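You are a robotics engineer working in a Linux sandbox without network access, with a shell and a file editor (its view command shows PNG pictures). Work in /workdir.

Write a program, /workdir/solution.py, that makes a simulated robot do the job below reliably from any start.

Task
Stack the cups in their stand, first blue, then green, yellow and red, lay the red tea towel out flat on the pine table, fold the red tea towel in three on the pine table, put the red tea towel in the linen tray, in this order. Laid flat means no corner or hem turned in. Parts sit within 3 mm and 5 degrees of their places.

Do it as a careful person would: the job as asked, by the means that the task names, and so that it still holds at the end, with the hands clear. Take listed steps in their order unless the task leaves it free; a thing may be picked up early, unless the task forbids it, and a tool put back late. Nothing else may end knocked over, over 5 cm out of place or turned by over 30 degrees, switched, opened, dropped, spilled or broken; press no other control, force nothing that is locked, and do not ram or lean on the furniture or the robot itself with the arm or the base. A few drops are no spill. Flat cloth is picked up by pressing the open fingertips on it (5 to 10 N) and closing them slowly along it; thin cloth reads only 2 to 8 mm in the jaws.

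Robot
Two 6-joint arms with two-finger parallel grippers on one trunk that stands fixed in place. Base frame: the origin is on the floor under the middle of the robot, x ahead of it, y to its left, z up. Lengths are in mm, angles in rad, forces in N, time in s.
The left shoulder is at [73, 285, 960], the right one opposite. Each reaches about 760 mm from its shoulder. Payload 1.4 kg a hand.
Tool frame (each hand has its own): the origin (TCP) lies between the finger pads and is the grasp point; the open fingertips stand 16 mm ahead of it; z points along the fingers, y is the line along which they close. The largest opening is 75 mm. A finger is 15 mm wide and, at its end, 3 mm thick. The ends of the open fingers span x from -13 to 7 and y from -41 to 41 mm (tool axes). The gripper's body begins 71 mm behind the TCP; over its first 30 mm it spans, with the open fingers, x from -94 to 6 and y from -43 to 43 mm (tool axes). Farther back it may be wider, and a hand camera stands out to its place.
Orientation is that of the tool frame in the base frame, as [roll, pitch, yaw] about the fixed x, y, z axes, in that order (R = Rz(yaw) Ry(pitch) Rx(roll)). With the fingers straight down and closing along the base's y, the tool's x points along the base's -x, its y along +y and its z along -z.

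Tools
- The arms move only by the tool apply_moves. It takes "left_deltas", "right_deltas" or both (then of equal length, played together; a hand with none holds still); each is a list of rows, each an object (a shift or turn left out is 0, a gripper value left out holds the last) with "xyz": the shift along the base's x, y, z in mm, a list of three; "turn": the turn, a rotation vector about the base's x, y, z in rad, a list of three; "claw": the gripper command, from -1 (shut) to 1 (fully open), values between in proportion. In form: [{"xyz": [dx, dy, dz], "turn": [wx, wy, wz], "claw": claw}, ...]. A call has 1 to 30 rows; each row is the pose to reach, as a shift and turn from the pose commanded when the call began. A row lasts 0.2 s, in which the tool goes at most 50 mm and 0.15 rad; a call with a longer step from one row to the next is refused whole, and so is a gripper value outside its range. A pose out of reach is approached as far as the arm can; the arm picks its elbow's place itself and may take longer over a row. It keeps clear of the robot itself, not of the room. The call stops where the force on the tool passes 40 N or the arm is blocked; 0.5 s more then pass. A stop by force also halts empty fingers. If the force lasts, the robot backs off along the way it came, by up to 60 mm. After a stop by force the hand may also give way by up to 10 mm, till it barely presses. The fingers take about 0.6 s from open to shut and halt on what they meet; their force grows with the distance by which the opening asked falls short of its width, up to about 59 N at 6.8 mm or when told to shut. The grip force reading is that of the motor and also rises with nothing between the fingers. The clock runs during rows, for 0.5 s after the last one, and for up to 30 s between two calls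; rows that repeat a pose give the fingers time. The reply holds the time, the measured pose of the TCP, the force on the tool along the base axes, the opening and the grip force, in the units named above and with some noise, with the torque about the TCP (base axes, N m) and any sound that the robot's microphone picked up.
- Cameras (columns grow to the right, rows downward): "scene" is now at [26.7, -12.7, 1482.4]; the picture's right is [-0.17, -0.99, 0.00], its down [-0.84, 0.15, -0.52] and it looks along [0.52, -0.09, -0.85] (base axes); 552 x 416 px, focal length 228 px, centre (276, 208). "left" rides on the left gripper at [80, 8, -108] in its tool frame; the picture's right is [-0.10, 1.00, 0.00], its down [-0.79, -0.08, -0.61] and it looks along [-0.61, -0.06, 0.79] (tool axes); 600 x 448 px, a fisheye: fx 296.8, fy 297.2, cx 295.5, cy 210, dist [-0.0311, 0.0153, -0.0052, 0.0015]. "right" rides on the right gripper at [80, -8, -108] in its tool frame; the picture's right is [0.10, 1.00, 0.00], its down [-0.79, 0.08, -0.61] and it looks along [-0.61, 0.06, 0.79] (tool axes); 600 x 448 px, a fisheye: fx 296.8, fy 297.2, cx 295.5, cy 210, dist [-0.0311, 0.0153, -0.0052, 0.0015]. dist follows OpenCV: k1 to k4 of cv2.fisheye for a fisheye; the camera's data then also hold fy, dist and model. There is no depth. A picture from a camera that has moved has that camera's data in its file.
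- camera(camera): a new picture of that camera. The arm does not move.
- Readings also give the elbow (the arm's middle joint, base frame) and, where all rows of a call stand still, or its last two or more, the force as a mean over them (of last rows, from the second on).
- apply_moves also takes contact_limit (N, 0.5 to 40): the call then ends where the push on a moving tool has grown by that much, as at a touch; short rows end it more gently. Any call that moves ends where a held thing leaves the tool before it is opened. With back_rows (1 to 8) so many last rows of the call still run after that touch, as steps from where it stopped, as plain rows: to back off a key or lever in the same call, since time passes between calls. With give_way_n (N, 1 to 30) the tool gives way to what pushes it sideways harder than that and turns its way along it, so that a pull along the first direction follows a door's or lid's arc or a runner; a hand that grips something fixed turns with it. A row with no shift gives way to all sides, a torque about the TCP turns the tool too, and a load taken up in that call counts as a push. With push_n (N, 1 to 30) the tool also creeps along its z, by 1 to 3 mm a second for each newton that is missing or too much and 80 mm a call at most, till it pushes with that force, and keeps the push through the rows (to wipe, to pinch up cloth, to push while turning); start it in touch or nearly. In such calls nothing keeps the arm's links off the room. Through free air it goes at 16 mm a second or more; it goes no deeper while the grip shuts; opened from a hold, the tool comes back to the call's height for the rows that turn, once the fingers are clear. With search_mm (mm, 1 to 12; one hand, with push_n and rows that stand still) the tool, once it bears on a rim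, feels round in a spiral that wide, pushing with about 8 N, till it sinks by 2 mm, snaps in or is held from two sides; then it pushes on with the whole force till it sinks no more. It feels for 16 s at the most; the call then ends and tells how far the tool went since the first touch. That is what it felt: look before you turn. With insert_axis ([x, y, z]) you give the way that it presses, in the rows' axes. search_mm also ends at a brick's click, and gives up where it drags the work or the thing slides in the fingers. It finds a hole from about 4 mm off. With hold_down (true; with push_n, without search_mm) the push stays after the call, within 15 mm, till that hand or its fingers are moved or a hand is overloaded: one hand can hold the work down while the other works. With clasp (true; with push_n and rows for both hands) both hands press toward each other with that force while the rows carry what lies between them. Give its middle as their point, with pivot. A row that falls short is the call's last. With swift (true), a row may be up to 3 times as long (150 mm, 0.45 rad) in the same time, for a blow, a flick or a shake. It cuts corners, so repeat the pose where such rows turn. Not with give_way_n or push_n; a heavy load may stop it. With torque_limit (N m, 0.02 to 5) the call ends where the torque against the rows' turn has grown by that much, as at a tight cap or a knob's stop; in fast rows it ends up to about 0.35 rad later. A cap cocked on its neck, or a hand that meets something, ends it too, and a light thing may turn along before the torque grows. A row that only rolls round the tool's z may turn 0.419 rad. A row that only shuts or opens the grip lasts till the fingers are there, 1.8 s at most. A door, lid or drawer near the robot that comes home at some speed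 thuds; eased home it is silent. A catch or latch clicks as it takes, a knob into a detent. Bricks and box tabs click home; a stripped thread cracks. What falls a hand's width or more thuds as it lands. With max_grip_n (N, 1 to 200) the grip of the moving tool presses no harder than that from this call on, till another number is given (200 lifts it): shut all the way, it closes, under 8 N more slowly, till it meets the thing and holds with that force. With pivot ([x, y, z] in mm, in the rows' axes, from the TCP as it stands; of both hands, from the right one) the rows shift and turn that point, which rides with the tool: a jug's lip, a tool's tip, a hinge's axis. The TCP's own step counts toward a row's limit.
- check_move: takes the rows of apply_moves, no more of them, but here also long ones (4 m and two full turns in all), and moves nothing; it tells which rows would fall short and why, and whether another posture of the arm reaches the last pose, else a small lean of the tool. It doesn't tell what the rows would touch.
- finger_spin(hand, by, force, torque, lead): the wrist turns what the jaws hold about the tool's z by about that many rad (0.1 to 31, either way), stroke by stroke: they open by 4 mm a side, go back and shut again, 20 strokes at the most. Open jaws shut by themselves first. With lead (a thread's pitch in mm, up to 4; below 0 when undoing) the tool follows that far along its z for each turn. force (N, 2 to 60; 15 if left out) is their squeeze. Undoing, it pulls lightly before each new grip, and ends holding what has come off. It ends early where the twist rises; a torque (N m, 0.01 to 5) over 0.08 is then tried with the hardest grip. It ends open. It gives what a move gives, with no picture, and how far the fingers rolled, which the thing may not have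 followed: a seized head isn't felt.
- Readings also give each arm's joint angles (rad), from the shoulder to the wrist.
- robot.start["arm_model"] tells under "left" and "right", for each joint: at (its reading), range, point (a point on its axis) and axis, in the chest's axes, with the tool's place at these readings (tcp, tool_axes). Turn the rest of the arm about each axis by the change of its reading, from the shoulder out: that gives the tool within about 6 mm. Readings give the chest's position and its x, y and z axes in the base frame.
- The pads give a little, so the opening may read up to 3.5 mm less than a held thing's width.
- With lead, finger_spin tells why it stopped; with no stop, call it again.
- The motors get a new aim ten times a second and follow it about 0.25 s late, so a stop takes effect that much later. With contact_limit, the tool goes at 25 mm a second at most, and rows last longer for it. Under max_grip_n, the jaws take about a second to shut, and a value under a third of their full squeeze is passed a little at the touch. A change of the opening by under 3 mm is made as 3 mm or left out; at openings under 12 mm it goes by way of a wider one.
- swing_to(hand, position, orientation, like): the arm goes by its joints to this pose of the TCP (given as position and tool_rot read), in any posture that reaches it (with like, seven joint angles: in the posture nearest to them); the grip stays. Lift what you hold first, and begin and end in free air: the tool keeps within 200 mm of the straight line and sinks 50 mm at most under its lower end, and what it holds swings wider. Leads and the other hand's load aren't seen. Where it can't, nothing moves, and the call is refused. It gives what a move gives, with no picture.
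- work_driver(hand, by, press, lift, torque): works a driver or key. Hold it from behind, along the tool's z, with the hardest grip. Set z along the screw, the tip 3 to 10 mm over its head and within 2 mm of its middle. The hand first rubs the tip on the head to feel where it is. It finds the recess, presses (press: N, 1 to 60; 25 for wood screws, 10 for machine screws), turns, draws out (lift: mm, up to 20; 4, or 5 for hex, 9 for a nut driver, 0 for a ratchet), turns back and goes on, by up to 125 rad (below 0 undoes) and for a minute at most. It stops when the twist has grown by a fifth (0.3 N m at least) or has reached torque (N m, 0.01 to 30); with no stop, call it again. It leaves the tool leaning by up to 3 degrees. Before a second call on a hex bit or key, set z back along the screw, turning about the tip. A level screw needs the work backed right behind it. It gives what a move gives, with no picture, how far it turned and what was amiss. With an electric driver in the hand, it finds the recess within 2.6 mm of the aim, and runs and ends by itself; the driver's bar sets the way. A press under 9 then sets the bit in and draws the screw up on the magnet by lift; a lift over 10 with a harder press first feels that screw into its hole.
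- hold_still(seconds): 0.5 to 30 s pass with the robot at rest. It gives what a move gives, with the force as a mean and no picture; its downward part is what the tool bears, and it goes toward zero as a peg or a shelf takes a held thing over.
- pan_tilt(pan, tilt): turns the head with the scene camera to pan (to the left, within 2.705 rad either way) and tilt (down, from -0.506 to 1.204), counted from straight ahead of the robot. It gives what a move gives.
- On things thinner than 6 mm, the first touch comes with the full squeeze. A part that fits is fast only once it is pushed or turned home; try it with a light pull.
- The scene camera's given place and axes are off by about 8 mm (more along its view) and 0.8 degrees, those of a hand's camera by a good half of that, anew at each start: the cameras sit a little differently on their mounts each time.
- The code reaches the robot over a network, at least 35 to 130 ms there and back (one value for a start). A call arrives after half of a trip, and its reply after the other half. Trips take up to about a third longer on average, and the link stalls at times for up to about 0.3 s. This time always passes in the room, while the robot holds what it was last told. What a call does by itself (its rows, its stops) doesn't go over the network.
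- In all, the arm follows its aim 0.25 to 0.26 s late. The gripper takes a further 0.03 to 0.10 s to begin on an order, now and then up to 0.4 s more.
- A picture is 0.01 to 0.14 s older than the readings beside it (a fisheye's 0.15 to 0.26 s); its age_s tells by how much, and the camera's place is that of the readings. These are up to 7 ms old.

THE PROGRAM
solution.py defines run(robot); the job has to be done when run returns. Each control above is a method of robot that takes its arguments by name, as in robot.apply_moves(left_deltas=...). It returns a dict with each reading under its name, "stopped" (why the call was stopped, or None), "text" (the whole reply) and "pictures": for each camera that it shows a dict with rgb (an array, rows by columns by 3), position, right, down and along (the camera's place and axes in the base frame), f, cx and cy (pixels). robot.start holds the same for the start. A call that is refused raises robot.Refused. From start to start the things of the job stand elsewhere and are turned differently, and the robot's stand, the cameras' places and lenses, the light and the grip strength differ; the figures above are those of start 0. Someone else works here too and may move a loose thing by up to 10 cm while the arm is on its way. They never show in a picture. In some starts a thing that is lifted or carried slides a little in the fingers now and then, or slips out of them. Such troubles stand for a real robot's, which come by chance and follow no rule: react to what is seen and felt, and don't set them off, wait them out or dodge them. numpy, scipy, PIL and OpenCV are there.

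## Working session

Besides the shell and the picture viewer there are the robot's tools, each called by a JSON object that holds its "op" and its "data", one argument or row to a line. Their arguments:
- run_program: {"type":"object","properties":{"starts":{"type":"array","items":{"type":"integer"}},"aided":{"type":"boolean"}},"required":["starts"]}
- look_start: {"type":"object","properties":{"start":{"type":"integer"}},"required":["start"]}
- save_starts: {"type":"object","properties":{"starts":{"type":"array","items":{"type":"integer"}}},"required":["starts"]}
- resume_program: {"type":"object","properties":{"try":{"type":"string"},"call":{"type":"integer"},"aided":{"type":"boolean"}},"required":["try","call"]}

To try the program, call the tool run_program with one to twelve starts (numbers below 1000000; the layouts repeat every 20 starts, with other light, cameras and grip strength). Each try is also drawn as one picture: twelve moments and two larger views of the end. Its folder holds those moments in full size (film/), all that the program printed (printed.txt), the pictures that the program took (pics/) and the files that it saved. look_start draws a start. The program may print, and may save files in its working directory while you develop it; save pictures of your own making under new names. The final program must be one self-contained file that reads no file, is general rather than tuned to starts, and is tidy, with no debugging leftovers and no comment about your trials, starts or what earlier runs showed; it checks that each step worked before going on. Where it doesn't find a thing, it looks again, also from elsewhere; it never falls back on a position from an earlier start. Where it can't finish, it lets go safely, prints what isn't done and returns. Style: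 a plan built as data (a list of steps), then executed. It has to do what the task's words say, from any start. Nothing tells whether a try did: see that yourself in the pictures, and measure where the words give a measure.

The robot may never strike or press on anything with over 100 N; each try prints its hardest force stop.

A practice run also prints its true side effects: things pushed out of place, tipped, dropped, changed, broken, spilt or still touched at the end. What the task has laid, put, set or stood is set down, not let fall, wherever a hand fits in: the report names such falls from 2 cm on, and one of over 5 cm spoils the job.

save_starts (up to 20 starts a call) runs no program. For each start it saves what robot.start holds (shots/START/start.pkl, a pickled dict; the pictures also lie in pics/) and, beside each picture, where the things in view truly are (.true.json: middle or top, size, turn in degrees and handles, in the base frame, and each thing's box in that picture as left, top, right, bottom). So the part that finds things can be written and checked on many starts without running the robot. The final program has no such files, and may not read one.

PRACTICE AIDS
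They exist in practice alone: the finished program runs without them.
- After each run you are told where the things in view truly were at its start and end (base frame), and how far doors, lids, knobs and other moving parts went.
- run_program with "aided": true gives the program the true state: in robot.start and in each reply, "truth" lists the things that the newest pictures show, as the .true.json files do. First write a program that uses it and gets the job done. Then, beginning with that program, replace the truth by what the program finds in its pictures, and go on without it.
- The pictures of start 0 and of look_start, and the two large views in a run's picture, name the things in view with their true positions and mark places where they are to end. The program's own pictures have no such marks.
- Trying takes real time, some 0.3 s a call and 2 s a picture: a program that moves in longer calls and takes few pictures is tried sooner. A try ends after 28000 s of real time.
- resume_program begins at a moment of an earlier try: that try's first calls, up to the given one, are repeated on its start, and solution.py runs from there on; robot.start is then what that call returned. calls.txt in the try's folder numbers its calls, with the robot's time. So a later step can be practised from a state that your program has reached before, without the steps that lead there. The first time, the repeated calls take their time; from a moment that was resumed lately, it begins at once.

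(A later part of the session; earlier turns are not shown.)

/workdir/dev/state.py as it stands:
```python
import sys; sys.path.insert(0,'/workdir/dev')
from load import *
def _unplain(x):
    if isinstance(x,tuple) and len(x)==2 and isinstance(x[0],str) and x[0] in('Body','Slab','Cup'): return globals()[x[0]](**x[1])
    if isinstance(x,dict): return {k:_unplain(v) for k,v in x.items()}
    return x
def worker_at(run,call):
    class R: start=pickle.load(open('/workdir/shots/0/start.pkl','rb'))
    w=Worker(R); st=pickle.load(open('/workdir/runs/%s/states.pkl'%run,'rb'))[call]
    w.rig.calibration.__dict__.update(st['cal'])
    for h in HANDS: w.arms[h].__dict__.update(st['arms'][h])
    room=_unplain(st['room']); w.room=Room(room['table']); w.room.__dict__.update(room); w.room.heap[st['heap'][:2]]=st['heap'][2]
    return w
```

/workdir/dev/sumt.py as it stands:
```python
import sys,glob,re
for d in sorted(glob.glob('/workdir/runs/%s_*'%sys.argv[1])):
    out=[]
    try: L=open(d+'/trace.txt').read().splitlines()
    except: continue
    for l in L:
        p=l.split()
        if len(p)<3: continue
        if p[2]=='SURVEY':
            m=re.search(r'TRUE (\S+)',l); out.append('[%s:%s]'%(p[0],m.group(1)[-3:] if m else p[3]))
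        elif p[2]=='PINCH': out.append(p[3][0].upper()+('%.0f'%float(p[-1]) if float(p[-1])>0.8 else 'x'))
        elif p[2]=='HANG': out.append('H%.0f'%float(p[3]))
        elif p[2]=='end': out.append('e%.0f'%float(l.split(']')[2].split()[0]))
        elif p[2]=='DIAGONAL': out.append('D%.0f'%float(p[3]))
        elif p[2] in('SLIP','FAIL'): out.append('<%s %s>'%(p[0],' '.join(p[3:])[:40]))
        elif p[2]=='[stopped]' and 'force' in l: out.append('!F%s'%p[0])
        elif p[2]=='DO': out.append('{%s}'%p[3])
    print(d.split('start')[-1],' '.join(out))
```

```bash
cd /workdir; python3 dev/sumt.py 051; cat src/h_cups.py
```

```text
202 <190 the red cup has slipped in the fingers> [241:.19] {crown} L4 [253:.22] R2 [263:.27] L3 D466 [282:.35] e251 {toward} L2 R5 H230 [302:.62] e248 {away} L3 Rx Rx R2 H144 [339:.78] {crown} L2 [351:.25] R5 [361:.25] L2 D330 [378:.22] R3 D357 [395:.25] L4 D388 <410 no two opposite corners were found> [417:.15] {crown} L9 [429:.14] R2 [440:.15] L3 D264 [458:.31] R2 D462 [477:.38] e244 {toward} L2 R3 H208 [496:.53] e225 {away} L2 R2 H209 [517:.97] [518:.97] L2 R2 [544:.36] [545:.36] L4 [562:.29]
203 [188:.21] {crown} L4 [200:.20] R4 [210:.14] L3 <217 the right hand cannot reach [631. 5. 955> [220:.17] {crown} L7 [232:.26] R4 [242:.13] L3 <249 the right hand cannot reach [631. 5. 955> [252:.20] {crown} L4 [264:.17] R4 [275:.10] <275 the left hand has no room to pinch> [282:.14] {crown} L6 [294:.16] R2 [305:.12] L2 <312 the right hand cannot reach [631. 5. 955> [315:.16] {crown} L3 [327:.18] Rx Rx Rx Rx [372:.18] L2 [382:.32] R3 [396:.22] L3 D387 [414:.26] R2 D388 [432:.21] L4 D382 <447 no two opposite corners were found> [454:.17] {crown} L4 [466:.32] R3 [476:.26] L3 D362 [493:.19] R4 D380 [511:.32] L3 D441 [529:.46] e0 {crown} L2 [541:.36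] R3 [551:.27] L4 D384 [569:.21] R3 D379 [587:.26] L3 D405 [604:.49] e224 {toward} L1 R4 H183 [624:.63] e265 {away} L3 R2 H222 <639 time limit>
207 [180:.18] {crown} L4 [192:.26] R2 [202:.25] L3 D442 [220:.51] e274 {toward} L2 R3 H222 [239:.63] e266 {away} L2 R2 H218 [259:.96] {mend} [267:.98] {mend} [275:.97] {mend} [283:.98] {mend} [291:.98] {mend} <295 the right hand cannot reach [ 725. -143.> [299:.98] [300:.98] e281 {toward} L2 R3 H224 [319:.63] e271 {away} L2 R2 H193 [338:.99] {mend} [346:.00] [347:.00] L2 R2 [373:.36] [374:.36] L5 [392:.31]
208 <120 the yellow cup is not where it was> [221:.19] {crown} L5 [233:.20] R2 [243:.18] L3 D303 [260:.20] R4 D364 [277:.18] L5 D362 <291 no two opposite corners were found> [298:.14] {crown} L5 [310:.25] R3 [320:.17] L10 D416 [337:.47] e0 {crown} L2 [349:.27] R2 [359:.10] <359 the left hand has no room to pinch> [366:.14] {crown} L3 [378:.20] R3 [388:.19] L4 D358 [405:.27] R3 D351 [422:.21] L3 D362 <436 no two opposite corners were found> [443:.17] {crown} L5 [455:.22] R4 [465:.14] L3 <473 the right hand cannot reach [ 631. -111.> [476:.19] {crown} L3 [488:.23] R3 [498:.15] L3 D319 [516:.22] R3 D349 [533:.21] L3 D353 <547 no two opposite corners were found> [554:.18] {crown} L4 [566:.27] R4 [576:.26] L2 D494 [596:.39] e0 {crown} L4 [608:.23] R2 <616 time limit>
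209 <96 the blue cup is not where it was> [291:.21] {crown} L6 [303:.22] R3 [313:.28] L3 D489 [333:.44] e253 {toward} L2 R3 H229 [352:.67] e278 {away} L3 R2 H224 [371:.99] [372:.99] L2 R2 [398:.37] [399:.37] L5 [416:.34]
210 [165:.18] {crown} L6 [177:.27] R4 [187:.30] L2 D492 [207:.44] e190 {toward} L2 R2 H221 [231:.69] e284 {away} L2 R2 H217 [250:.99] [251:.99] L2 R2 [277:.36] [278:.36] L5 [295:.34]
211 <141 the left hand was stopped on its way> <184 the cup does not go into the stand> [266:.21] {crown} L4 [278:.27] R3 [288:.24] L10 D465 [307:.41] e239 {toward} L2 R2 H207 [326:.60] e279 {away} L3 R3 H223 [346:.98] [347:.98] L2 R2 [371:.34] [372:.34] L4 [389:.32]
213 <56 the blue cup is not where it was> [80:.20] L4 [114:.16] L5 [148:.15] L7 [182:.16] L8 [216:.17] L7 [250:.16] L6 [284:.16] L5 [318:.16] L7 [352:.15] L6 [386:.14] L6 [420:.15] L8 [454:.17] L8 [488:.17] L8 [522:.18] L7 [556:.18] L5 [590:.16] L7 [624:.16] L5 [657:.16] {crown} L4 [669:.17] R3 [680:.20] L4 D388 [698:.21] R3 D416 [715:.31] e225 {toward} L2 R2 H243 [739:.40] e231 {away} L9 R2 H243 [761:.86] e273 {toward} L2 R2 H230 [780:.54] e266 {away} L2 R2 H200 [799:.91] e283 {toward} <801 time limit>
214 <114 the yellow cup is not where it was> [206:.19] {crown} L3 [218:.22] R2 [228:.22] L4 D377 [246:.18] R3 D387 [264:.29] L3 D467 [283:.44] e238 {toward} L2 R4 <300 the towel slipped> [307:.26] {crown} L3 [319:.37] R2 [329:.32] L2 D433 [347:.58] e266 {toward} L3 R3 H209 [365:.65] e254 {away} L3 R1 H219 [385:.97] {mend} [394:.98] {mend} <398 the left hand cannot reach [723. 151. 75> [402:.97] [403:.97] e279 {toward} L2 R2 H194 [421:.50] e219 {away} L3 R2 <438 the towel slipped> [445:.41] {crown} L3 [457:.22] R4 [467:.30] L4 D417 [484:.43] e225 {toward} L2 R5 <501 the towel slipped> [510:.30] {crown} L4 [522:.31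] R2 [532:.34] L2 D496 [552:.51] e243 {toward} L2 R2 H193 [571:.71] e286 {away} L2 R2 H222 [590:.98] {mend} [599:.99] {mend} [607:.98] {mend} [616:.98] {mend} <620 the left hand cannot reach [714. 146. 75> [624:.99] [625:.99] e278 {toward} L2 R2 H205 [644:.47] e198 {away} <647 the towel is not where it was> [651:.47] e198 {away} L2 R2 H158 <668 time limit>
216 [164:.21] {crown} L4 [176:.23] R2 [186:.34] L2 D490 [206:.38] e239 {toward} <209 the towel is not where it was> [213:.38] e236 {toward} L2 R2 H196 [232:.54] e274 {away} L2 R2 H219 [252:.97] {mend} [268:.98] [269:.98] L2 R2 [295:.37] [296:.37] L4 [313:.33]
217 [181:.21] {crown} L3 [193:.20] R1 [203:.20] L3 D377 [221:.26] R2 D411 [238:.32] {crown} L4 [250:.23] R2 [260:.21] L4 D355 [277:.22] R2 D355 [294:.25] L2 D401 [311:.59] e0 {crown} L2 [323:.25] R4 [333:.22] L2 D354 [350:.20] R4 D378 [368:.25] L2 D485 [388:.39] e239 {toward} L2 R2 H209 [407:.68] e280 {away} L2 R2 H221 [427:.99] [428:.99] L2 R2 [455:.36] [456:.36] L5 [474:.32]
219 [214:.23] {crown} L3 [226:.24] Rx R2 [247:.23] L3 D334 [264:.25] R3 D388 [282:.29] L3 D438 [300:.36] e231 {toward} L2 R3 H180 [319:.48] e267 {away} L2 R2 H220 [339:.99] {mend} [347:.99] {mend} [363:.99] {mend} [371:.99] [372:.99] L2 R2 [397:.36] [398:.36] {crown} L4 [410:.21] R3 [420:.16] L4 <427 the right hand cannot reach [679. 41. 95> [430:.20] {crown} L4 [442:.26] R2 [452:.24] L4 D416 [469:.41] e233 {toward} L2 R2 H162 [487:.56] e285 {away} L2 R2 H230 [507:.89] e284 {toward} L2 R2 H222 [525:.45] e215 {crown} L2 [537:.16] [538:.16] L7 [548:.10] <548 the right hand has no room to pinch> [555:.15] {crown} L7 [567:.28] R2 [577:.22] L4 D364 [594:.20] R4 D362 [611:.20] L2 D404 [628:.39] e0 {crown} L3 [640:.26] R3 [650:.27] L3 D457 <667 time limit>


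# ---------------------------------------------------------------- stacking the cups

HANDLE_GRIP = np.array([45.0, 0.0, 29.0]), tool(np.pi, deg(55))
HANDLE_OPENING, RELEASE_OPENING, HANDLE_BACK, BODY_GRIP_HEIGHT = 36.0, 22.0, 26.0, 33.0
HANDLE_WIDTHS, BODY_WIDTHS = (2.5, 10.0), (47.0, 59.0)
CAMERA_PLACE, CAMERA_ALONG = np.array([80.0, 0.0, -108.0]), np.array([-0.61, 0.0, 0.79])
HOVER, CUP_GRIP_FORCE, SEATED_LEAN = STAND_HEIGHT + 12, 25.0, deg([-2.8, 0.0, 0.0])


def claw_for(opening):
    return np.clip(opening / 37.5 - 1, -1.0, 1.0)


def pose_on(body, grip):
    """World pose of a grip that is given in a body's axes."""
    return body.world(grip[0]), body.axes @ grip[1]


def grip_of(body, pose):
    return body.local(pose[0]), body.axes.T @ pose[1]


def body_in(pose, grip):
    """Where a body is that a hand at this pose holds by this grip."""
    axes = pose[1] @ grip[1].T
    return Body(pose[0] - axes @ grip[0], axes)


def load_of(grip):
    return (CUP_HULL - grip[0]) @ grip[1]


class Stacker:
    """Puts cups into the stand. The wires leave room only for a cup held by its handle, so a cup
    whose handle is out of reach, or that stands in the hand's way, is first set down elsewhere."""

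    def __init__(self, worker, shift_towel, hand="right"):
        self.worker, self.rig, self.shift_towel = worker, worker.rig, shift_towel
        self.hand, self.arm = hand, worker.arms[hand]
        self.held, self.failed = None, deque(maxlen=3)

    @property
    def room(self):
        return self.worker.room

    @property
    def next_seat(self):
        return seat_height(len(self.room.stacked))

    def way_in_free(self, gap, heights):
        poses = [pose_on(self.room.seat(gap, height), HANDLE_GRIP) for height in (self.next_seat - 4, HOVER + 10)]
        poses += [shifted(pose, HANDLE_BACK * self.room.seat(gap, 0).axes[:, 0]) for pose in poses]
        return all(self.worker.fits(self.hand, pose, heights, hand_points(HANDLE_OPENING), 2.0) for pose in poses)

    def in_the_way(self, gap, colour):
        """The things that keep the hand from lowering this cup through a gap; None if it is out of reach."""
        loose, fixed = set(self.room.cups) - {colour} | {"towel"}, {"stand", colour}
        if not self.way_in_free(gap, self.room.heights(loose | fixed)):
            return None
        return [name for name in sorted(loose) if not self.way_in_free(gap, self.room.heights(loose - {name} | fixed, 12.0))]

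    def choose_gap(self, colour):
        def cost(gap):
            blocking = self.in_the_way(gap, colour)
            if blocking is None:
                return np.inf
            handle = self.room.seat(gap, 0).axes[:, 0]
            turn = abs(wrap(bearing(-handle) - bearing(self.room.stand.position - SHOULDER[self.hand])))
            unlike = any(other != gap for other in self.room.stacked.values())
            return 2 * turn + 0.5 * len(blocking) + 2 * ("towel" in blocking) + 3 * unlike

        gap = min(range(4), key=cost)
        if cost(gap) == np.inf:
            raise Failure("the stand is out of reach")
        return gap

    def handle_free(self, cup, heights):
        """Whether the hand can come at the cup's handle and lift it."""
        pose = pose_on(cup, HANDLE_GRIP)
        poses = pose, shifted(pose, HANDLE_BACK * cup.axes[:, 0]), shifted(pose, 130 * UP)
        return cup.tilt < deg(6) and all(
            self.worker.fits(self.hand, pose, heights, hand_points(HANDLE_OPENING), 5.0, 0.12) for pose in poses)

    def strain(self, pose):
        """How poor a pose is: for a twisted wrist, a stretched arm, or as the like of one that has failed."""
        q = self.arm.solve(pose)
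        return 0.2 * np.abs(q[4:]).sum() + 2 * max(EASY_ELBOW - 0.15 - q[2], 0) + 3 * self.has_failed(pose)

    def has_failed(self, pose):
        return any(length(pose[0] - position) < 30 and length(turn_of(pose[1] @ axes.T)) < deg(28) for position, axes in self.failed)

    def body_grips(self, cup, heights):
        """Grips from above that keep the fingers off the handle and have room, the best first."""
        grips = []
        for turn, lean in product(deg([-40, -25, -10, 10, 25, 40, 130, 145, 160, 180, 200, 215, 230]), deg([0, 12, 24, 36, 45])):
            grip = BODY_GRIP_HEIGHT * UP, tool(turn, lean)
            if self.has_room(cup, grip, heights):
                grips.append((lean + self.strain(pose_on(cup, grip)), grip))
        return [grip for _, grip in sorted(grips, key=lambda entry: entry[0])]

    def edge_risk(self, spots):
        """How much of the table is lacking for a cup to tumble on, should it slip while it is lifted there."""
        return np.maximum(self.room.table.outside(spots + 90 * unit(level(SHOULDER[self.hand] - spots))) + 120, 0)

    def free_spots(self, colour, gap, wary=False):
        """Where a cup can stand flat and clear of the hand's way to the stand; the near and safe spots first."""
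        room, seat = self.room, self.room.seat(gap, 0)
        spots = room.table.grid(20.0, 45.0).reshape(-1, 3)
        around = room.heights({colour}, 52.0, wary)[room.cells(spots)]
        if room.board:
            spots[room.board.outside(spots) < -32, 2] = BOARD_TOP
        along, aside = seat.local(spots)[:, :2].T
        free = (around <= spots[:, 2]) & (length(spots - seat.position) > 130)
        free &= (along < 0) | (along > 290) | (np.abs(aside) > 95)
        spots = spots[free & (length(level(spots - SHOULDER[self.hand])) < 580)]
        return spots[np.argsort(length(spots - room.cups[colour].position) + 4 * self.edge_risk(spots))]

    def places(self, colour, gap, wary=False):
        """Ways to stand a cup on the free spots with its handle in reach."""
        spots, heights = self.free_spots(colour, gap, wary), self.room.heights({colour}, 12.0, wary)
        for turns in ((0, 25, -25), (50, -50, 75, -75)):
            for spot, turn in product(spots, deg(turns)):
                place = replace(self.room.cups[colour], position=spot, axes=rot_z(bearing(SHOULDER[self.hand] - spot) + turn))
                if self.handle_free(place, heights):
                    yield place

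    def has_room(self, cup, grip, heights):
        pose = pose_on(cup, grip)
        return self.arm.reaches(shifted(pose, 50 * UP), 0.06) and self.worker.fits(self.hand, pose, heights, hand_points(75.0))

    def plan_move(self, colour, gap):
        """A grip on the cup's body and a place to stand it, or None."""
        cup, heights = self.room.cups[colour], self.room.heights({colour}, 12.0)
        if cup.toppled:
            return self.plan_righting(colour, gap, heights)
        grips = self.body_grips(cup, heights) or self.body_grips(cup, self.room.heights({colour}, 4.0))
        return first((grip, place) for place in (self.places(colour, gap) if grips else ())
                     for grip in grips if self.has_room(place, grip, heights))

    def plan_righting(self, colour, gap, heights):
        """A grip across a toppled cup, and a place where the hand, leaning the other way, leaves it
        with its mouth about a quarter turn higher; if need be, first one where it only lies better."""
        close, spots = self.room.heights({colour}, 4.0), self.free_spots(colour, gap)[:60:4]

        def moves(cup, swings):
            yaws = [bearing(cup.axes[:, 2])] if cup.lying else cup.yaw + deg([125, -125, 0, 40, -40])
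            for swing, yaw, way, lean in product(deg(swings), yaws, (1, -1), deg([45, 35, 25, 15, 5, -10, -25, -40, -52])):
                axes = tool(yaw + (way < 0) * np.pi, -way * lean)
                grip = grip_of(cup, (cup.world(CUP_MIDDLE) - 5 * axes[:, 2], axes))
                possible = swing - lean < deg(60) and self.has_room(cup, grip, close) and not self.has_failed(pose_on(cup, grip))
                for spot, turn in product(spots if possible else (), deg([0, 45, -45, 90, -90])):
                    axes = tool(bearing(spot - SHOULDER[self.hand]) + turn, way * (swing - lean)) @ grip[1].T
                    place = Cup(spot - level(axes @ CUP_MIDDLE) - (CUP_BODY @ axes[2]).min() * UP, axes)
                    if self.has_room(place, grip, heights):
                        yield grip, place

        cup = self.room.cups[colour]
        return (first(moves(cup, [90])) or first(move for move in moves(cup, [0]) if first(moves(move[1], [90])))
                or first(moves(cup, [78, 66])))

    def see_cup(self, colour, doubt, from_above=False):
        """Measures a cup anew with the hand's camera; from above, its handle too."""
        view, old = self.rig.look(self.hand), self.room.cups[colour]
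        fit = fit_cup(old, colour, view, doubt, 0.1) if doubt else fit_side(old, colour, view)
        cup = Cup(fit.position, fit.axes, fit.match, old.votes)
        cup = cup.voted(handle_scores(fit, view)) if from_above else cup
        trace("see", colour, view, old, cup, cup.sure)
        if cup.match < (0.55 if doubt else 0.35):
< truncated lines 184-189 >
... it is clear where its handle points."""
        cup, heights = self.room.cups[colour], self.room.heights((), 16.0)
        for turn in bearing(cup.position - SHOULDER[self.hand]) + deg([0, 55, -55]):
            poses = sorted(((cup.position + 110 * UP, tool(turn, lean)) for lean in deg([0, 12, 24, 36])),
                           key=lambda pose: np.arccos(-pose[1][2, 2]) + self.strain(pose))
            pose = not cup.sure and first(pose for pose in poses if self.worker.fits(self.hand, pose, heights, hand_points(75.0)))
            if pose:
                self.worker.travel(self.hand, pose, 1.0)
                cup = self.see_cup(colour, 24.0, True)

    def shut(self, colour, grip, widths):
        """Shuts the fingers on a cup and makes sure that they hold it."""
        opening = self.worker.grip(self.hand, -1.0, CUP_GRIP_FORCE)
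        trace("shut", opening, grip[0])
        if not widths[0] < opening < widths[1]:
            raise Slip("the fingers missed the %s cup" % colour)
        self.held = colour, grip, widths

    def let_go(self):
        """Opens the hand and takes it up; a leaning hand first backs off."""
        self.held = None
        self.worker.grip(self.hand, max(self.arm.claw, claw_for(self.arm.opening + 30)))
        pose = self.arm.pose
        if pose[1][2, 2] > -np.cos(deg(48)):
            pose = shifted(pose, -HANDLE_BACK * unit(level(pose[1][:, 2])))
        self.rig.move(self.hand, pose, shifted(pose, 55 * UP), step=14.0)

    def set_down(self, place, hover):
        """Carries the held cup low to a place, and stands it there."""
        colour, grip, _ = self.held
        pose = pose_on(place, grip)
        self.worker.travel(self.hand, shifted(pose, hover * UP), without={colour}, load=load_of(grip), wary=hover > 30)
        self.room.cups[colour] = place
        self.rig.move(self.hand, shifted(pose, -3 * UP), step=7.0, free=False)
        trace("down", self.arm.opening, self.arm.pose[0] - pose[0])
        self.let_go()

    def clear(self):
        """Stands a cup that is still held on a free spot, and takes the hand away."""
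        if self.held and self.held[2][0] < self.arm.opening < self.held[2][1]:
            colour, _, widths = self.held
            gap = min(range(4), key=lambda gap: self.room.seat(gap, 0).axes[0, 0])
            place = widths == HANDLE_WIDTHS and first(self.places(colour, gap, wary=True))
            try:
                self.set_down(place or self.room.cups[colour], 45.0)
            except Slip:
                self.let_go()
        elif self.arm.claw < 0:
            self.let_go()
        self.worker.park()

    def move_cup(self, colour, grip, place):
        planned = self.room.cups[colour]
        self.failed.append(pose_on(planned, grip))
        self.worker.travel(self.hand, shifted(pose_on(planned, grip), 55 * UP), 1.0)
        cup = self.see_cup(colour, 20.0, True)
        if length(turn_of(cup.axes @ planned.axes.T)) > deg(15):
            return
        pose = pose_on(cup, grip)
        if not self.rig.move(self.hand, shifted(pose, 40 * UP), pose, step=14.0):
            raise Slip("the hand was stopped over the %s cup" % colour)
        self.rig.settle(self.hand, 2.5, 1)
        self.shut(colour, grip_of(cup, self.arm.pose), BODY_WIDTHS)
        self.failed.clear()
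        self.set_down(replace(place, votes=cup.votes), 22.0)
        if cup.toppled:
            self.worker.search()
        else:
            self.see_cup(colour, 20.0, True)

    def take_handle(self, colour):
        """Pinches the cup's handle and lifts it."""
        def before(cup):
            return shifted(pose_on(upright(cup), HANDLE_GRIP), HANDLE_BACK * heading(cup.yaw))

        self.worker.travel(self.hand, shifted(before(self.room.cups[colour]), 115 * UP), 1.0)
        pose = before(self.see_cup(colour, 20.0))
        self.rig.move(self.hand, shifted(pose, 80 * UP), pose, step=20.0, claw=claw_for(HANDLE_OPENING))
        cup = upright(self.see_cup(colour, 0.0))
        self.rig.move(self.hand, pose_on(cup, HANDLE_GRIP), step=8.0)
        self.rig.settle(self.hand, 2.0, 2)
        self.shut(colour, (cup.local(self.arm.pose[0]) * [1, 0, 1], HANDLE_GRIP[1]), HANDLE_WIDTHS)
        self.rig.move(self.hand, shifted(self.arm.pose, 30 * UP), step=10.0)

    def see_held(self, view):
        """The held cup as the picture shows it, for it may have slid or tipped in the fingers."""
        colour, (point, axes), _ = self.held
        fits = []
        for pitch in deg([0, 9, -9, 20, -20]):
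            guess = body_in(view.tool, (point, rot([0, pitch, 0]) @ axes))
            fits.append(fit_body(guess, np.r_[2.5, 1.5, 2.0, 0.03, 0.05, 1e-4], [view], cup_marks(colour), (6.0, 3.0, 1.5), point))
            if fits[-1].match > 0.85:
                break
        cup = max(fits, key=lambda fit: fit.match)
        tipped = length(turn_of(grip_of(cup, view.tool)[1] @ axes.T))
        trace("held", cup.match, grip_of(cup, view.tool)[0], np.degrees(turn_of(grip_of(cup, view.tool)[1] @ axes.T)), len(fits))
        if cup.match < 0.5 or tipped > deg(8):
            raise Slip("the %s cup has slipped in the fingers" % colour)
        return cup

    def see_stand(self, view, held, gap, doubt, sharp):
        """Measures the stand by its wires and the top cup's mouth. The picture tells less about its
        distance, the more cups are in it; sharp tells that another camera will measure that."""
        pile, seat = list(self.room.pile().items()), self.room.seat(gap, 0)
        view.clear = clear_of(view, [held.world(CUP_BODY)])
        clear = clear_of(view, [cup.world(CUP_MOUTH) for _, cup in pile[-1:]])
        shifts = box(np.arange(-doubt, doubt + 0.1, 1.5), np.arange(-doubt, doubt + 0.1, 0.5), [0])
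        stand = fit_wires(seat, shifts, deg(np.arange(-6, 6.1, 1.5))[:, None] * UP, lambda stands: wire_scores(view, stands, clear))
        (depth, aside, _), turn = seat.local(stand.position), wrap(stand.yaw - seat.yaw)
        trace("both", "", view, held, held, self.room.stand, stand, seat.local(stand.position), np.degrees(turn))
        if stand.match < 0.17 or abs(aside) > 7:
            raise Slip("the stand is not where it was")
        for colour, cup in pile[-1:]:
            top = fit_cup(cup, colour, view, 10.0, 0.03)
            mouth = seat.local(top.world(CUP_HEIGHT * UP))[1]
            trace("mouth", top.match, mouth)
            if top.match > 0.4 and abs(mouth - aside) < 4:
                aside = mouth + np.clip(aside - mouth, -2, 2) / 2
            elif shows_cup([view], colour, cup.position, 0.3) is False:
                raise Slip("the stand is not where it was")
            depth, turn = depth / 2 if abs(depth) > 5 or not sharp else 0.0, 0.0
        self.shift_stand(gap, [depth, aside, 0], turn)

    def shift_stand(self, gap, shift, turn):
        self.room.stand = Body(self.room.seat(gap, 0).world(shift), rot_z(self.room.stand.yaw + turn))

    def lookout(self, gap):
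        """A pose from which the other hand's camera sees the pile's sides between the wires,
        as near and as square to the gap as it can; or None."""
        room, hand = self.room, OTHER[self.hand]
        seat, heights, low = room.seat(gap, self.next_seat - 20), room.heights((), 16.0), room.heights({"stand"}, 4.0)
        busy = self.worker.body_points(self.hand, self.arm.solve(pose_on(room.seat(gap, HOVER), HANDLE_GRIP)), hand_points(20.0))
        sights = sorted((distance / np.sin(turn) ** 2 + height / 2, distance, seat.yaw + np.pi - turn, height)
                        for distance, turn, height in product(range(260, 660, 30), deg([114, 66, 125, 55, 45, 35]), (160, 220, 280)))
        for (_, distance, way, height), lean, toe in product(sights, deg([35, 50, 62]), deg([22, -22])):
            axes, camera = tool(way + toe, lean), at_height(seat.position - distance * heading(way), TABLE_Z + height)
            pose = camera - axes @ CAMERA_PLACE, axes
            if (unit(seat.position - camera) @ axes @ CAMERA_ALONG > np.cos(deg(37))
                    and room.clearance(low, np.linspace(camera, seat.position + 25 * UP, 40)) > 0
                    and self.worker.fits(hand, pose, heights, hand_points(20.0), 10.0)
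                    and cdist(carried(pose, hand_points(20.0)[::4]), busy[::4]).min() > 70):
                return pose
        return None

    def over(self, gap, grip, height, back=0.0):
        """The hand's pose with the cup at a height on the stand's axis, or drawn back from there."""
        seat = self.room.seat(gap, height)
        return shifted(pose_on(seat, grip), back * seat.axes[:, 0])

    def centre(self, gap, sharp):
        """Brings the held cup right over the stand; returns the grip in which it really lies."""
        for doubt in (9.0, 6.0, 3.0):
            view = self.rig.look(self.hand)
            held = self.see_held(view)
            self.see_stand(view, held, gap, doubt, sharp)
            grip = grip_of(held, view.tool)
            self.rig.move(self.hand, self.over(gap, grip, HOVER), step=8.0)
            if length(self.room.seat(gap, 0).local(held.position)[:2]) < 3.5:
                break
        return grip

    def sink(self, gap, grip, height):
        """Comes down on a height between the wires, again and again till friction leaves the cup on the axis."""
        for rise in (25, 14, 14, 14):
            moved = self.rig.move(self.hand, self.over(gap, grip, height + rise), self.over(gap, grip, height), step=7.0)
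            miss = self.room.seat(gap, height).local(body_in(self.arm.pose, grip).position)
            trace("lower", height, miss, self.arm.force)
            if not moved or max(length(miss[:2]), miss[2]) > 7.5 or self.arm.opening < HANDLE_WIDTHS[0]:
                self.rig.move(self.hand, self.over(gap, grip, HOVER + 10), step=9.0, free=False)
                raise Slip("the cup does not go into the stand")
            if length(miss[:2]) < 0.9:
                return

    def align(self, gap, grip):
        """Corrects the stand's distance by what the other hand's camera shows; returns how far off it was."""
        view, cups = self.rig.look(OTHER[self.hand]), {**self.room.pile(), self.held[0]: body_in(self.arm.pose, grip)}
        view.clear = clear_of(view, [carried(self.arm.pose, part) for part in gripper_parts(self.arm.opening)[:5]])
        shift, turn = stand_from_side(view, self.room.seat(gap, 0), cups) or (0.0, 0.0)
        trust = 0.9 if abs(shift) > 2.5 or not self.room.stacked else 0.55
        self.shift_stand(gap, [trust * np.clip(shift, -6, 6), 0, 0], np.clip(turn, -0.06, 0.06) / 2)
        return abs(shift)

    def release(self, gap, grip):
        """Lets the cup down on its seat, and looks whether it sits level there."""
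        colour, seat = self.held[0], self.next_seat
        self.rig.move(self.hand, self.over(gap, grip, seat + 3), step=4.0, free=False)
        trace("lower", seat + 3, self.room.seat(gap, seat + 3).local(body_in(self.arm.pose, grip).position), self.arm.force)
        self.held = None
        self.worker.grip(self.hand, claw_for(RELEASE_OPENING))
        self.rig.move(self.hand, self.over(gap, grip, seat + 3, HANDLE_BACK), self.over(gap, grip, seat + 60, HANDLE_BACK + 20), step=12.0)
        view = self.rig.look(self.hand)
        lean, clearness = mouth_lean(self.room.seat(gap, seat), view)
        trace("LEAN", colour, np.degrees(lean), clearness)
        if clearness < 0.6:
            raise Slip("the %s cup is not seen on its seat" % colour)
        return length(lean - SEATED_LEAN) < deg(3.2)

    def insert(self, gap):
        """Lowers the held cup between the wires on to its seat. One that perches is taken up again."""
        (colour, grip, _), seat = self.held, self.next_seat
        self.worker.travel(self.hand, self.over(gap, grip, HOVER + 10), without={colour}, load=load_of(grip))
        lookout = self.lookout(gap)
        trace("LOOKOUT", lookout and lookout[0])
        if lookout:
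            self.worker.travel(OTHER[self.hand], lookout, -0.9)
        for tries_left in range(3, -1, -1):
            grip = self.centre(gap, bool(lookout))
            self.sink(gap, grip, seat + 16)
            for _ in range(3 if lookout else 0):
                off = self.align(gap, grip)
                self.sink(gap, grip, seat + 16)
                if off < 1.8:
                    break
            if self.release(gap, grip) or not tries_left:
                break
            self.rig.move(self.hand, self.over(gap, grip, seat + 5, HANDLE_BACK), self.over(gap, grip, seat + 5), step=9.0)
            self.shut(colour, (grip[0], HANDLE_GRIP[1]), HANDLE_WIDTHS)
            self.rig.move(self.hand, self.over(gap, grip, HOVER + 10), step=9.0, free=False)
        self.rig.move(self.hand, self.over(gap, grip, HOVER + 10, HANDLE_BACK + 20), step=20.0, claw=1.0)
        self.room.stacked[colour] = gap
        del self.room.cups[colour]

    def advance(self, colour):
        """Does the next thing that brings this cup into the stand."""
        gap = self.choose_gap(colour)
        blocking = self.in_the_way(gap, colour)
        name = "towel" if "towel" in blocking else (blocking + [colour])[0]
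        trace("ADVANCE", colour, gap, blocking)
        if name != "towel":
            self.look_over(name)
        cup, move = self.room.cups[colour], name != "towel" and self.plan_move(name, gap)
        safer = move and self.edge_risk(move[1].position) < self.edge_risk(cup.position) - 40
        if name == colour and not safer and self.handle_free(cup, self.room.heights({colour})):
            self.take_handle(colour)
            self.insert(gap)
        elif move:
            self.move_cup(name, *move)
        else:
            self.make_room(name, gap)

    def make_room(self, name, gap):
        """Moves a cup that stands close to the named thing or, without one, the towel."""
        cups = self.room.cups
        for colour in cups if name in cups else ():
            if colour != name and length(cups[colour].position - cups[name].position) < 110:
                self.look_over(colour)
                move = self.plan_move(colour, gap)
                if move and length(move[1].position - cups[name].position) > 110:
                    return self.move_cup(colour, *move)
        self.worker.park()
        return self.shift_towel()

    def stack(self, colour):
        for _ in range(20):
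            self.worker.park()
            if colour not in self.room.stacked and not self.worker.all_in_place():
                self.worker.search()
            try:
                if colour not in self.room.stacked:
                    self.advance(colour)
            except Slip as slip:
                trace("SLIP", slip)
                print("Trying again:", slip)
                self.clear()
                self.worker.search()
            if colour in self.room.stacked:
                return
        raise Failure("the %s cup could not be stacked" % colour)
```

```bash
cd /workdir; awk '/DONE find/{p=1} p' runs/051_start213/trace.txt | cut -c1-210 | head -120
```

```text
29 26s DONE find the things on the table
30 26s fill blue [0.89]
30 26s fill green [0.83]
30 26s fill yellow [0.86]
30 26s fill red [0.87]
30 26s standspots [[  -5.6   -2.6    1.6] [-117.2 -203.3    1.6] [-234.2 -196.9    1.6]]
30 26s ADVANCE blue 1 ['yellow']
32 56s see yellow [ 447.2 -201.3  740.5] y138 t3.0 m0.95 [ 444.8 -203.4  743.9] y138 t3.7 m0.90 True
34 60s shut 53.3 [-0.6  0.4 33.6]
36 66s down 53.3 [ 0.4 -0.7  0.3]
39 69s see yellow [ 493.1 -428.5  748. ] y163 t0.0 m0.95 [ 494.2 -427.8  753.5] y163 t2.9 m0.88 True
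41 73s fill blue [0.88]
41 73s fill green [0.82]
41 73s fill yellow [0.87]
41 73s fill red [0.88]
41 73s standspots [[  -5.6    0.4    1.6] [-234.2 -196.9    1.6] [-113.8  -62.3    1.6]]
41 73s ADVANCE blue 1 []
43 81s see blue [ 483.  -333.5  744.8] y-106 t2.2 m0.92 [ 477.  -333.8  752.2] y-106 t1.5 m0.89 True
45 85s shut 53.6 [ 0.1 -1.4 31.2]
47 92s down 53.6 [0.8 0.6 3. ]
50 96s see blue [ 593.3 -368.8  740. ] y148 t0.0 m0.92 [ 594.4 -367.   745.6] y148 t1.1 m0.99 True
52 101s fill blue [0.81]
52 101s fill green [0.83]
52 101s fill yellow [0.87]
52 101s fill red [0.88]
52 101s standspots [[  -5.6    0.4    1.6] [-116.8  -77.3    1.6] [-234.2 -196.9    1.6]]
52 101s ADVANCE blue 1 []
54 106s see blue [ 594.8 -367.1  745.6] y148 t0.0 m0.99 [ 596.6 -365.3  741.5] y148 t1.5 m1.00 True
56 109s see blue [ 597.2 -365.5  741.5] y148 t0.0 m1.00 [ 597.2 -365.5  741.5] y148 t0.0 m0.00 True
56 109s SLIP the blue cup is not where it was
78 134s cup_at blue [ 626.4 -323.9  740. ] 0.93 [0.63, 0.97, 0.97, 0.98, 0.98, 0.98, 0.99, 0.99]
78 134s hollow 1.0 0.89
78 134s cup_at green [ 362.4 -311.1  740. ] 0.89 [0.37, 0.92, 0.93, 0.99, 1.0]
78 134s hollow 1.0 0.92
78 134s cup_at yellow [ 506.1 -435.5  740. ] 0.89 [0.99, 0.99, 1.0]
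78 134s hollow 1.0 0.84
78 134s cup_at red [ 389.9 -487.2  740. ] 0.75 [0.71, 0.72, 0.72, 0.74, 0.96]
78 134s hollow 1.0 0.95
78 134s cup_at red [ 389.9 -487.2  740. ] 0.93 [0.29, 0.97, 0.99, 1.0, 1.0]
78 134s hollow 0.97 0.94
78 134s cup_at red [ 389.9 -487.2  740. ] 0.92 [0.78, 0.88, 0.98, 0.99, 1.0]
78 134s hollow 0.97 0.97
78 134s cup_at red [ 389.9 -487.2  740. ] 0.66 [0.57, 0.64, 0.66, 0.71, 0.75]
78 134s hollow 0.97 0.75
78 134s cup_at red [ 389.9 -487.2  740. ] 0.67 [0.63, 0.65, 0.71, 0.73, 0.78]
78 134s hollow 0.97 0.55
78 134s cup_at red [ 389.9 -487.2  740. ] 0.72 [0.66, 0.74, 0.76, 0.76, 0.78]
78 134s hollow 0.97 0.63
78 134s cup_at red [ 389.9 -487.2  740. ] 0.77 [0.36, 0.77, 0.77, 0.78, 0.89]
78 134s hollow 0.97 0.86
78 134s stand_at [ 610.6 -240.8  740. ] [ 616.1 -240.1  738.8] y-0 t0.0 m0.93 [ 612.8 -238.9  738.8] y-0 t0.0 m0.94 [ 616.7 -238.8  738.3] y0 t0.0 m0.96 [ 615.8 -242.5  739.3] y-0 t0.0 m0.97 [ 618.2 -239.3  738
78 134s fill blue [0.05, 0.0, 0.06, 0.0, 0.0, 0.01, 0.0, 0.0, 0.01]
78 134s found blue [ 632.6 -326.8  741.1] y160 t2.5 m0.93 True
78 134s found green [ 357.1 -310.1  746.6] y18 t3.0 m0.89 True
78 134s found yellow [ 503.6 -433.   742.5] y162 t1.9 m0.89 False
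78 134s found red [ 396.5 -484.4  744.9] y-166 t16.3 m0.93 True
78 134s STOCK [ 616.2 -238.3  738.4] y66 t0.0 m1.00 []
79 134s fill blue [0.87]
79 134s fill green [0.85]
79 134s fill yellow [0.87]
79 134s fill red [0.9]
79 134s standspots [[  -5.6    0.4    1.6] [-116.8  -77.3    1.6] [-234.2 -196.9    1.6]]
79 134s ADVANCE blue 1 []
80 134s standspots [[  -5.6    0.4    1.6] [-116.8  -77.3    1.6] [-234.2 -196.9    1.6]]
80 134s SURVEY 0.19 [161.9 196.5] 323.19 76.87 lane 56.0 TRUE 0.20 top 808 [[528,118,741],[457,-12,742],[483,-83,755],[610,30,741]] sides [148  77 171 120]
84 150s pressed pos [530.6  12.5 768.9] err [ 4.  -2.6  5.4] rot [-0.9 -0.7  0.1] F [ 0.  -0.2  4.7] open 49.9
85 155s pinched pos [531.6  10.2 767.3] err [ 5.  -4.8  3.8] rot [-1.6 -0.7  0.1] F [-1.3  0.5  4.6] open 4.3
86 157s PINCH left 50.0 3.0 False roll 1 lean 27 elbow 1.07 4.0
112 193s cup_at blue [ 626.4 -323.9  740. ] 0.93 [0.81, 0.98, 0.98, 0.98, 0.98, 0.98, 0.98, 1.0]
112 193s hollow 1.0 0.91
112 193s cup_at green [ 362.4 -311.1  740. ] 0.91 [0.51, 0.95, 0.96, 0.99, 0.99]
112 193s hollow 1.0 0.94
112 193s cup_at yellow [ 506.1 -435.5  740. ] 0.88 [0.98, 1.0, 1.0]
112 193s hollow 1.0 0.81
112 193s cup_at red [ 389.9 -487.2  740. ] 0.75 [0.72, 0.72, 0.73, 0.73, 0.96]
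112 193s hollow 1.0 0.89
112 193s cup_at red [ 389.9 -487.2  740. ] 0.93 [0.27, 0.98, 0.99, 1.0, 1.0]
112 193s hollow 0.97 0.96
112 193s cup_at red [ 389.9 -487.2  740. ] 0.94 [0.82, 0.98, 0.98, 1.0, 1.0]
112 193s hollow 0.97 0.96
112 193s cup_at red [ 389.9 -487.2  740. ] 0.64 [0.53, 0.67, 0.68, 0.7, 0.73]
112 193s hollow 0.97 0.72
112 193s cup_at red [ 389.9 -487.2  740. ] 0.65 [0.55, 0.65, 0.68, 0.75, 0.77]
112 193s hollow 0.97 0.48
112 193s cup_at red [ 389.9 -487.2  740. ] 0.72 [0.67, 0.72, 0.77, 0.77, 0.77]
112 193s hollow 0.97 0.63
112 193s cup_at red [ 389.9 -487.2  740. ] 0.72 [0.7, 0.71, 0.73, 0.76, 0.78]
112 193s hollow 0.97 0.93
112 193s stand_at [ 610.6 -240.8  740. ] [ 617.  -240.4  738.4] y0 t0.0 m0.99 [ 613.9 -239.3  737.7] y-0 t0.0 m0.97 [ 617.1 -239.7  738.2] y-0 t0.0 m0.94 [ 616.3 -241.6  739.2] y0 t0.0 m0.97 [ 618.  -239.7  738
112 193s fill blue [0.0, 0.0, 0.09, 0.0, 0.0, 0.0, 0.0, 0.0, 0.01]
112 193s found blue [ 632.5 -327.2  741.1] y160 t2.6 m0.93 True
112 193s found green [ 357.1 -310.2  746.6] y18 t2.9 m0.91 True
112 193s found yellow [ 503.1 -433.6  742.8] y160 t1.7 m0.88 False
112 193s found red [ 395.5 -485.   745. ] y-166 t15.9 m0.94 True
112 193s STOCK [ 616.2 -238.3  738.4] y66 t0.0 m1.00 []
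113 193s fill blue [0.87]
113 193s fill green [0.84]
113 193s fill yellow [0.86]
113 193s fill red [0.91]
113 193s standspots [[  -5.6    0.4    1.6] [-116.8  -77.3    1.6] [-234.2 -196.9    1.6]]
113 193s ADVANCE blue 1 []
114 193s standspots [[  -5.6   -2.6    1.6] [-116.8  -77.3    1.6] [-234.2 -196.9    1.6]]
114 193s SURVEY 0.16 [142.9 187.2] 345.29 85.24 lane 56.0 TRUE 0.16 top 827 [[475,197,741],[536,112,741],[523,113,754],[528,138,741]] sides [105  18  29  79]
118 208s pressed pos [485.7 155.4 770.5] err [ 0.9 -0.5  8.1] rot [-0.  -0.1 -0.1] F [-1.9  0.9  7. ] open 49.9
119 213s pinched pos [486.2 156.8 768.6] err [1.5 1.  6.2] rot [ 0.4 -0.3 -0.3] F [-0.2  0.   7.5] open 5.0
120 215s PINCH left 50.0 3.0 False roll 12 lean 2 elbow 1.05 4.7
146 251s cup_at blue [ 630.4 -327.9  740. ] 0.93 [0.78, 0.96, 0.97, 0.97, 0.98, 0.98, 0.99, 0.99]
146 251s hollow 1.0 0.92
146 251s cup_at green [ 362.4 -311.1  740. ] 0.91 [0.94, 0.94, 0.97, 0.98, 0.99]
146 251s hollow 1.0 0.94
146 251s cup_at yellow [ 506.1 -435.5  740. ] 0.88 [0.98, 0.98, 1.0]
146 251s hollow 1.0 0.83
146 251s cup_at red [ 389.9 -487.2  740. ] 0.76 [0.68, 0.72, 0.73, 0.75, 0.97]
146 251s hollow 1.0 0.93
146 251s cup_at red [ 389.9 -487.2  740. ] 0.94 [0.26, 0.98, 1.0, 1.0, 1.0]
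146 251s hollow 0.97 0.96
146 251s cup_at red [ 389.9 -487.2  740. ] 0.93 [0.82, 0.9, 0.98, 1.0, 1.0]
146 251s hollow 0.97 0.97
146 251s cup_at red [ 389.9 -487.2  740. ] 0.66 [0.54, 0.62, 0.65, 0.72, 0.78]
146 251s hollow 0.97 0.67
```

```bash
cd /workdir; grep -E "SURVEY|DO |SLIP|PINCH|DIAGONAL|sharpen" runs/051_start203/trace.txt | cut -c1-200 | head -60; cat dev/pics.py; cat dev/mendtest.py
```

```text
188 367s SURVEY 0.18 [164.1 194.5] 274.61 75.34 lane 80.0 TRUE 0.21 top 815 [[496,134,742],[419,9,741],[422,-50,750],[565,83,741]] sides [147  60 195  86]
188 367s DO crown
194 380s PINCH left 50.0 3.0 False roll 0 lean 8 elbow 1.10 3.5
200 399s SURVEY 0.19 [253.7 147.6] 360.39 59.14 lane 80.0 TRUE 0.20 top 814 [[526,164,741],[585,113,741],[621,165,741],[586,206,743]] sides [78 63 54 73]
202 403s sharpen right [534.4 102.1 742. ] [ 22.9 -11.1   0. ]
207 415s PINCH right 46.0 9.0 False roll -3 lean 42 elbow 1.05 4.1
210 427s SURVEY 0.25 [229.9 185.6] 153.17 62.99 lane 80.0 TRUE 0.14 top 965 [[616,14,868],[656,46,901],[565,89,757],[609,112,741]] sides [ 61 176  52 161]
212 432s sharpen left [583.1  80.5 742. ] [21.2 16.8  0. ]
217 445s PINCH left 46.0 9.0 False roll 15 lean 45 elbow 1.39 2.6
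217 445s SLIP the right hand cannot reach [631.   5. 955.]
220 454s SURVEY 0.18 [189.5 167.1] 216.61 89.3 lane 80.0 TRUE 0.17 top 827 [[607,57,757],[660,37,769],[583,102,763],[630,122,751]] sides [ 58 101  52  69]
220 454s DO crown
226 472s PINCH left 50.0 3.0 False roll 4 lean 51 elbow 1.00 6.7
232 491s SURVEY 0.25 [281.7 163.2] 269.39 55.04 lane 80.0 TRUE 0.26 top 804 [[638,294,753],[636,216,742],[530,157,770],[490,118,741]] sides [ 79 125  63 230]
234 497s sharpen right [496.4 109.2 742. ] [2.9 8.1 0. ]
239 506s PINCH right 46.0 9.0 False roll 17 lean 38 elbow 1.05 3.5
242 518s SURVEY 0.24 [261.9 169.6] 316.25 71.03 lane 80.0 TRUE 0.13 top 961 [[551,56,754],[608,75,741],[659,107,787],[613,33,907]] sides [ 61  76 148 167]
244 523s sharpen left [557.8  43.7 742. ] [ 1.6 -8.6  0. ]
249 536s PINCH left 46.0 9.0 False roll 9 lean 51 elbow 1.60 3.2
249 536s SLIP the right hand cannot reach [631.   5. 955.]
252 546s SURVEY 0.21 [200.  179.4] 121.18 70.02 lane 80.0 TRUE 0.20 top 808 [[531,41,761],[610,79,741],[640,104,746],[643,-36,772]] sides [ 90  39 142 136]
252 546s DO crown
258 560s PINCH left 50.0 3.0 False roll 3 lean 53 elbow 0.95 4.1
264 580s SURVEY 0.18 [213.4 148.2] 299.1 76.16 lane 80.0 TRUE 0.17 top 821 [[507,160,765],[538,186,741],[533,223,743],[642,147,765]] sides [ 47  37 135 136]
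266 587s sharpen right [525.8 156.1 742. ] [17.4  2.2  0. ]
272 601s PINCH right 46.0 9.0 False roll 8 lean 50 elbow 0.95 4.3
275 613s SURVEY 0.09 [116.7 141.2] 353.52 116.77 lane 80.0 TRUE 0.10 top 965 [[575,-3,935],[637,4,897],[601,40,891],[687,87,784]] sides [ 73  51 145 208]
275 613s SLIP the left hand has no room to pinch
282 642s SURVEY 0.13 [146.2 152.4] 373.53 98.59 lane 80.0 TRUE 0.14 top 801 [[428,92,777],[468,93,771],[528,171,745],[509,145,741]] sides [ 40 102  32 103]
282 642s DO crown
288 655s PINCH left 50.0 3.0 False roll 5 lean 14 elbow 1.07 6.1
294 675s SURVEY 0.17 [164.8 175.5] 413.83 89.87 lane 80.0 TRUE 0.16 top 809 [[571,185,779],[608,192,775],[648,293,761],[620,197,741]] sides [ 38 110 102  63]
296 682s sharpen right [602.5 136.8 742. ] [33.6 31.2  0. ]
302 695s PINCH right 46.0 9.0 False roll 3 lean 59 elbow 0.92 2.0
305 708s SURVEY 0.21 [215.3 180.3] 358.79 80.9 lane 80.0 TRUE 0.12 top 938 [[618,112,752],[593,57,741],[626,25,750],[595,-12,741]] sides [ 61  47  49 127]
307 713s sharpen left [582.3  57.8 742. ] [ 4.6 -0.8  0. ]
312 726s PINCH left 46.0 9.0 False roll 2 lean 53 elbow 1.56 2.0
312 726s SLIP the right hand cannot reach [631.   5. 955.]
315 736s SURVEY 0.2 [227.4 161.8] 358.78 68.91 lane 80.0 TRUE 0.16 top 822 [[624,112,741],[571,52,741],[621,24,750],[596,-16,741]] sides [ 80  58  48 131]
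315 736s DO crown
321 750s PINCH left 50.0 3.0 False roll 1 lean 50 elbow 0.99 3.2
327 770s SURVEY 0.2 [182.9 212.4] 177.2 96.57 lane 80.0 TRUE 0.18 top 814 [[564,172,742],[550,131,741],[616,143,747],[596,118,742]] sides [43 67 32 63]
330 778s sharpen right [555.  135.2 742. ] [9.6 8.5 0. ]
336 787s PINCH right 46.0 9.0 False roll 5 lean 53 elbow 1.02 0.0
340 793s sharpen right [564.6 143.7 742. ] [3.8 2.2 0. ]
346 802s PINCH right 52.0 10.0 False roll 5 lean 57 elbow 1.03 0.0
350 808s sharpen right [568.4 145.9 742. ] [ 1.  -1.5  0. ]
356 817s PINCH right 58.0 11.0 False roll 5 lean 57 elbow 0.98 0.0
360 823s sharpen right [569.4 144.4 742. ] [-2.2 -0.8  0. ]
366 833s PINCH right 64.0 12.0 False roll 5 lean 57 elbow 0.98 0.0
372 845s SURVEY 0.2 [187.5 205.9] 404.27 92.97 lane 80.0 TRUE 0.18 top 811 [[565,172,742],[550,127,741],[616,142,746],[597,117,743]] sides [47 68 32 64]
374 850s sharpen left [554.5 130.9 742. ] [-1.1  0.3  0. ]
379 857s PINCH left 46.0 9.0 False roll -44 lean 23 elbow 1.00 2.3
382 870s SURVEY 0.4 [498.8 190.5] 220.53 98.42 lane 80.0 TRUE 0.32 top 947 [[411,37,741],[620,193,927],[614,215,746],[394,-38,744]] sides [320 182 335  77]
384 875s sharpen right [401.4 -46.6 742. ] [ 0.1 -2.6  0. ]
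389 882s PINCH right 46.0 9.0 False roll 4 lean 0 elbow 1.16 2.9
396 903s SURVEY 0.36 [371.8 184.9] 51.88 61.29 lane 80.0 TRUE 0.22 top 969 [[632,30,744],[509,138,755],[471,36,749],[642,17,924]] sides [164 109 245 181]
398 907s sharpen left [476.7 171.6 742. ] [ 5.2 11.7  0. ]
403 914s PINCH left 46.0 9.0 False roll 26 lean 5 elbow 1.19 2.9
405 921s DIAGONAL 386.51 TRUE 0.22 top 968 [[634,30,744],[508,138,755],[471,36,749],[642,17,923]] sides [166 109 245 180]
# pics.py cols scale RUN_startN:first-last ... : raw pictures
import sys; sys.path.insert(0,'/workdir/dev')
from load import *
ims=[];lab=[]
for a in sys.argv[3:]:
    run,calls=a.split(':'); S=set()
    for c in calls.split(','):
        c=[int(x) for x in c.split('-')]; S|=set(range(c[0],c[-1]+1))
    log,V=load_views(run,S)
    for v in V: ims.append(cv2.resize(v.rgb[...,::-1],(600,448))); lab.append('%s %d %s'%(run[-3:],v.idx,v.name))
mont(ims,int(sys.argv[1]),'/workdir/view/m.png',float(sys.argv[2]),lab)
import sys,time; sys.path.insert(0,'/workdir/dev')
from state import *
import load
G=Worker.__init__.__globals__
def call(s,rows,options):
    for h,(pose,claw) in rows[-1].items():
        a=s.arms[h]; a.aim=pose; a.q=a.goal.copy(); a.force=np.array([0,0,10.]); a.opening=14
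    return True
Rig.call=call
Launderer.sharpen=lambda L,h,c,d:setattr(c,'angle',2.3) or True
msgs=[]
G['trace']=lambda tag,*a: msgs.append((tag,)+tuple(np.round(x,0).tolist() if isinstance(x,(np.ndarray,float)) else x for x in a if not(isinstance(x,str) and len(x)>8))) if tag in('MEND','wiped','brushed') else None
G['err']=lambda *a:'..........'; G['truth_text']=lambda:''
for a in sys.argv[1:]:
    run,calls=a.split(':'); calls=[int(c) for c in calls.split(',')]
    log,V,cal,table=cal_views(run,set(calls))
    for c in calls:
        mended=[]
        for k in range(2):
            w=worker_at(run,c); L=Launderer(w); L.find_lane(); o=Outline(V[c],Slab(table.centre,table.yaw,table.half+30,CLOTH_Z))
            msgs.clear(); t=time.time()
            try: L.mend_corner(o,mended); L.hands.park(); r='ok'
            except Slip as e: r=str(e)
            print(run[-3:],c,k,r,'%.1fs'%(time.time()-t),msgs)
```

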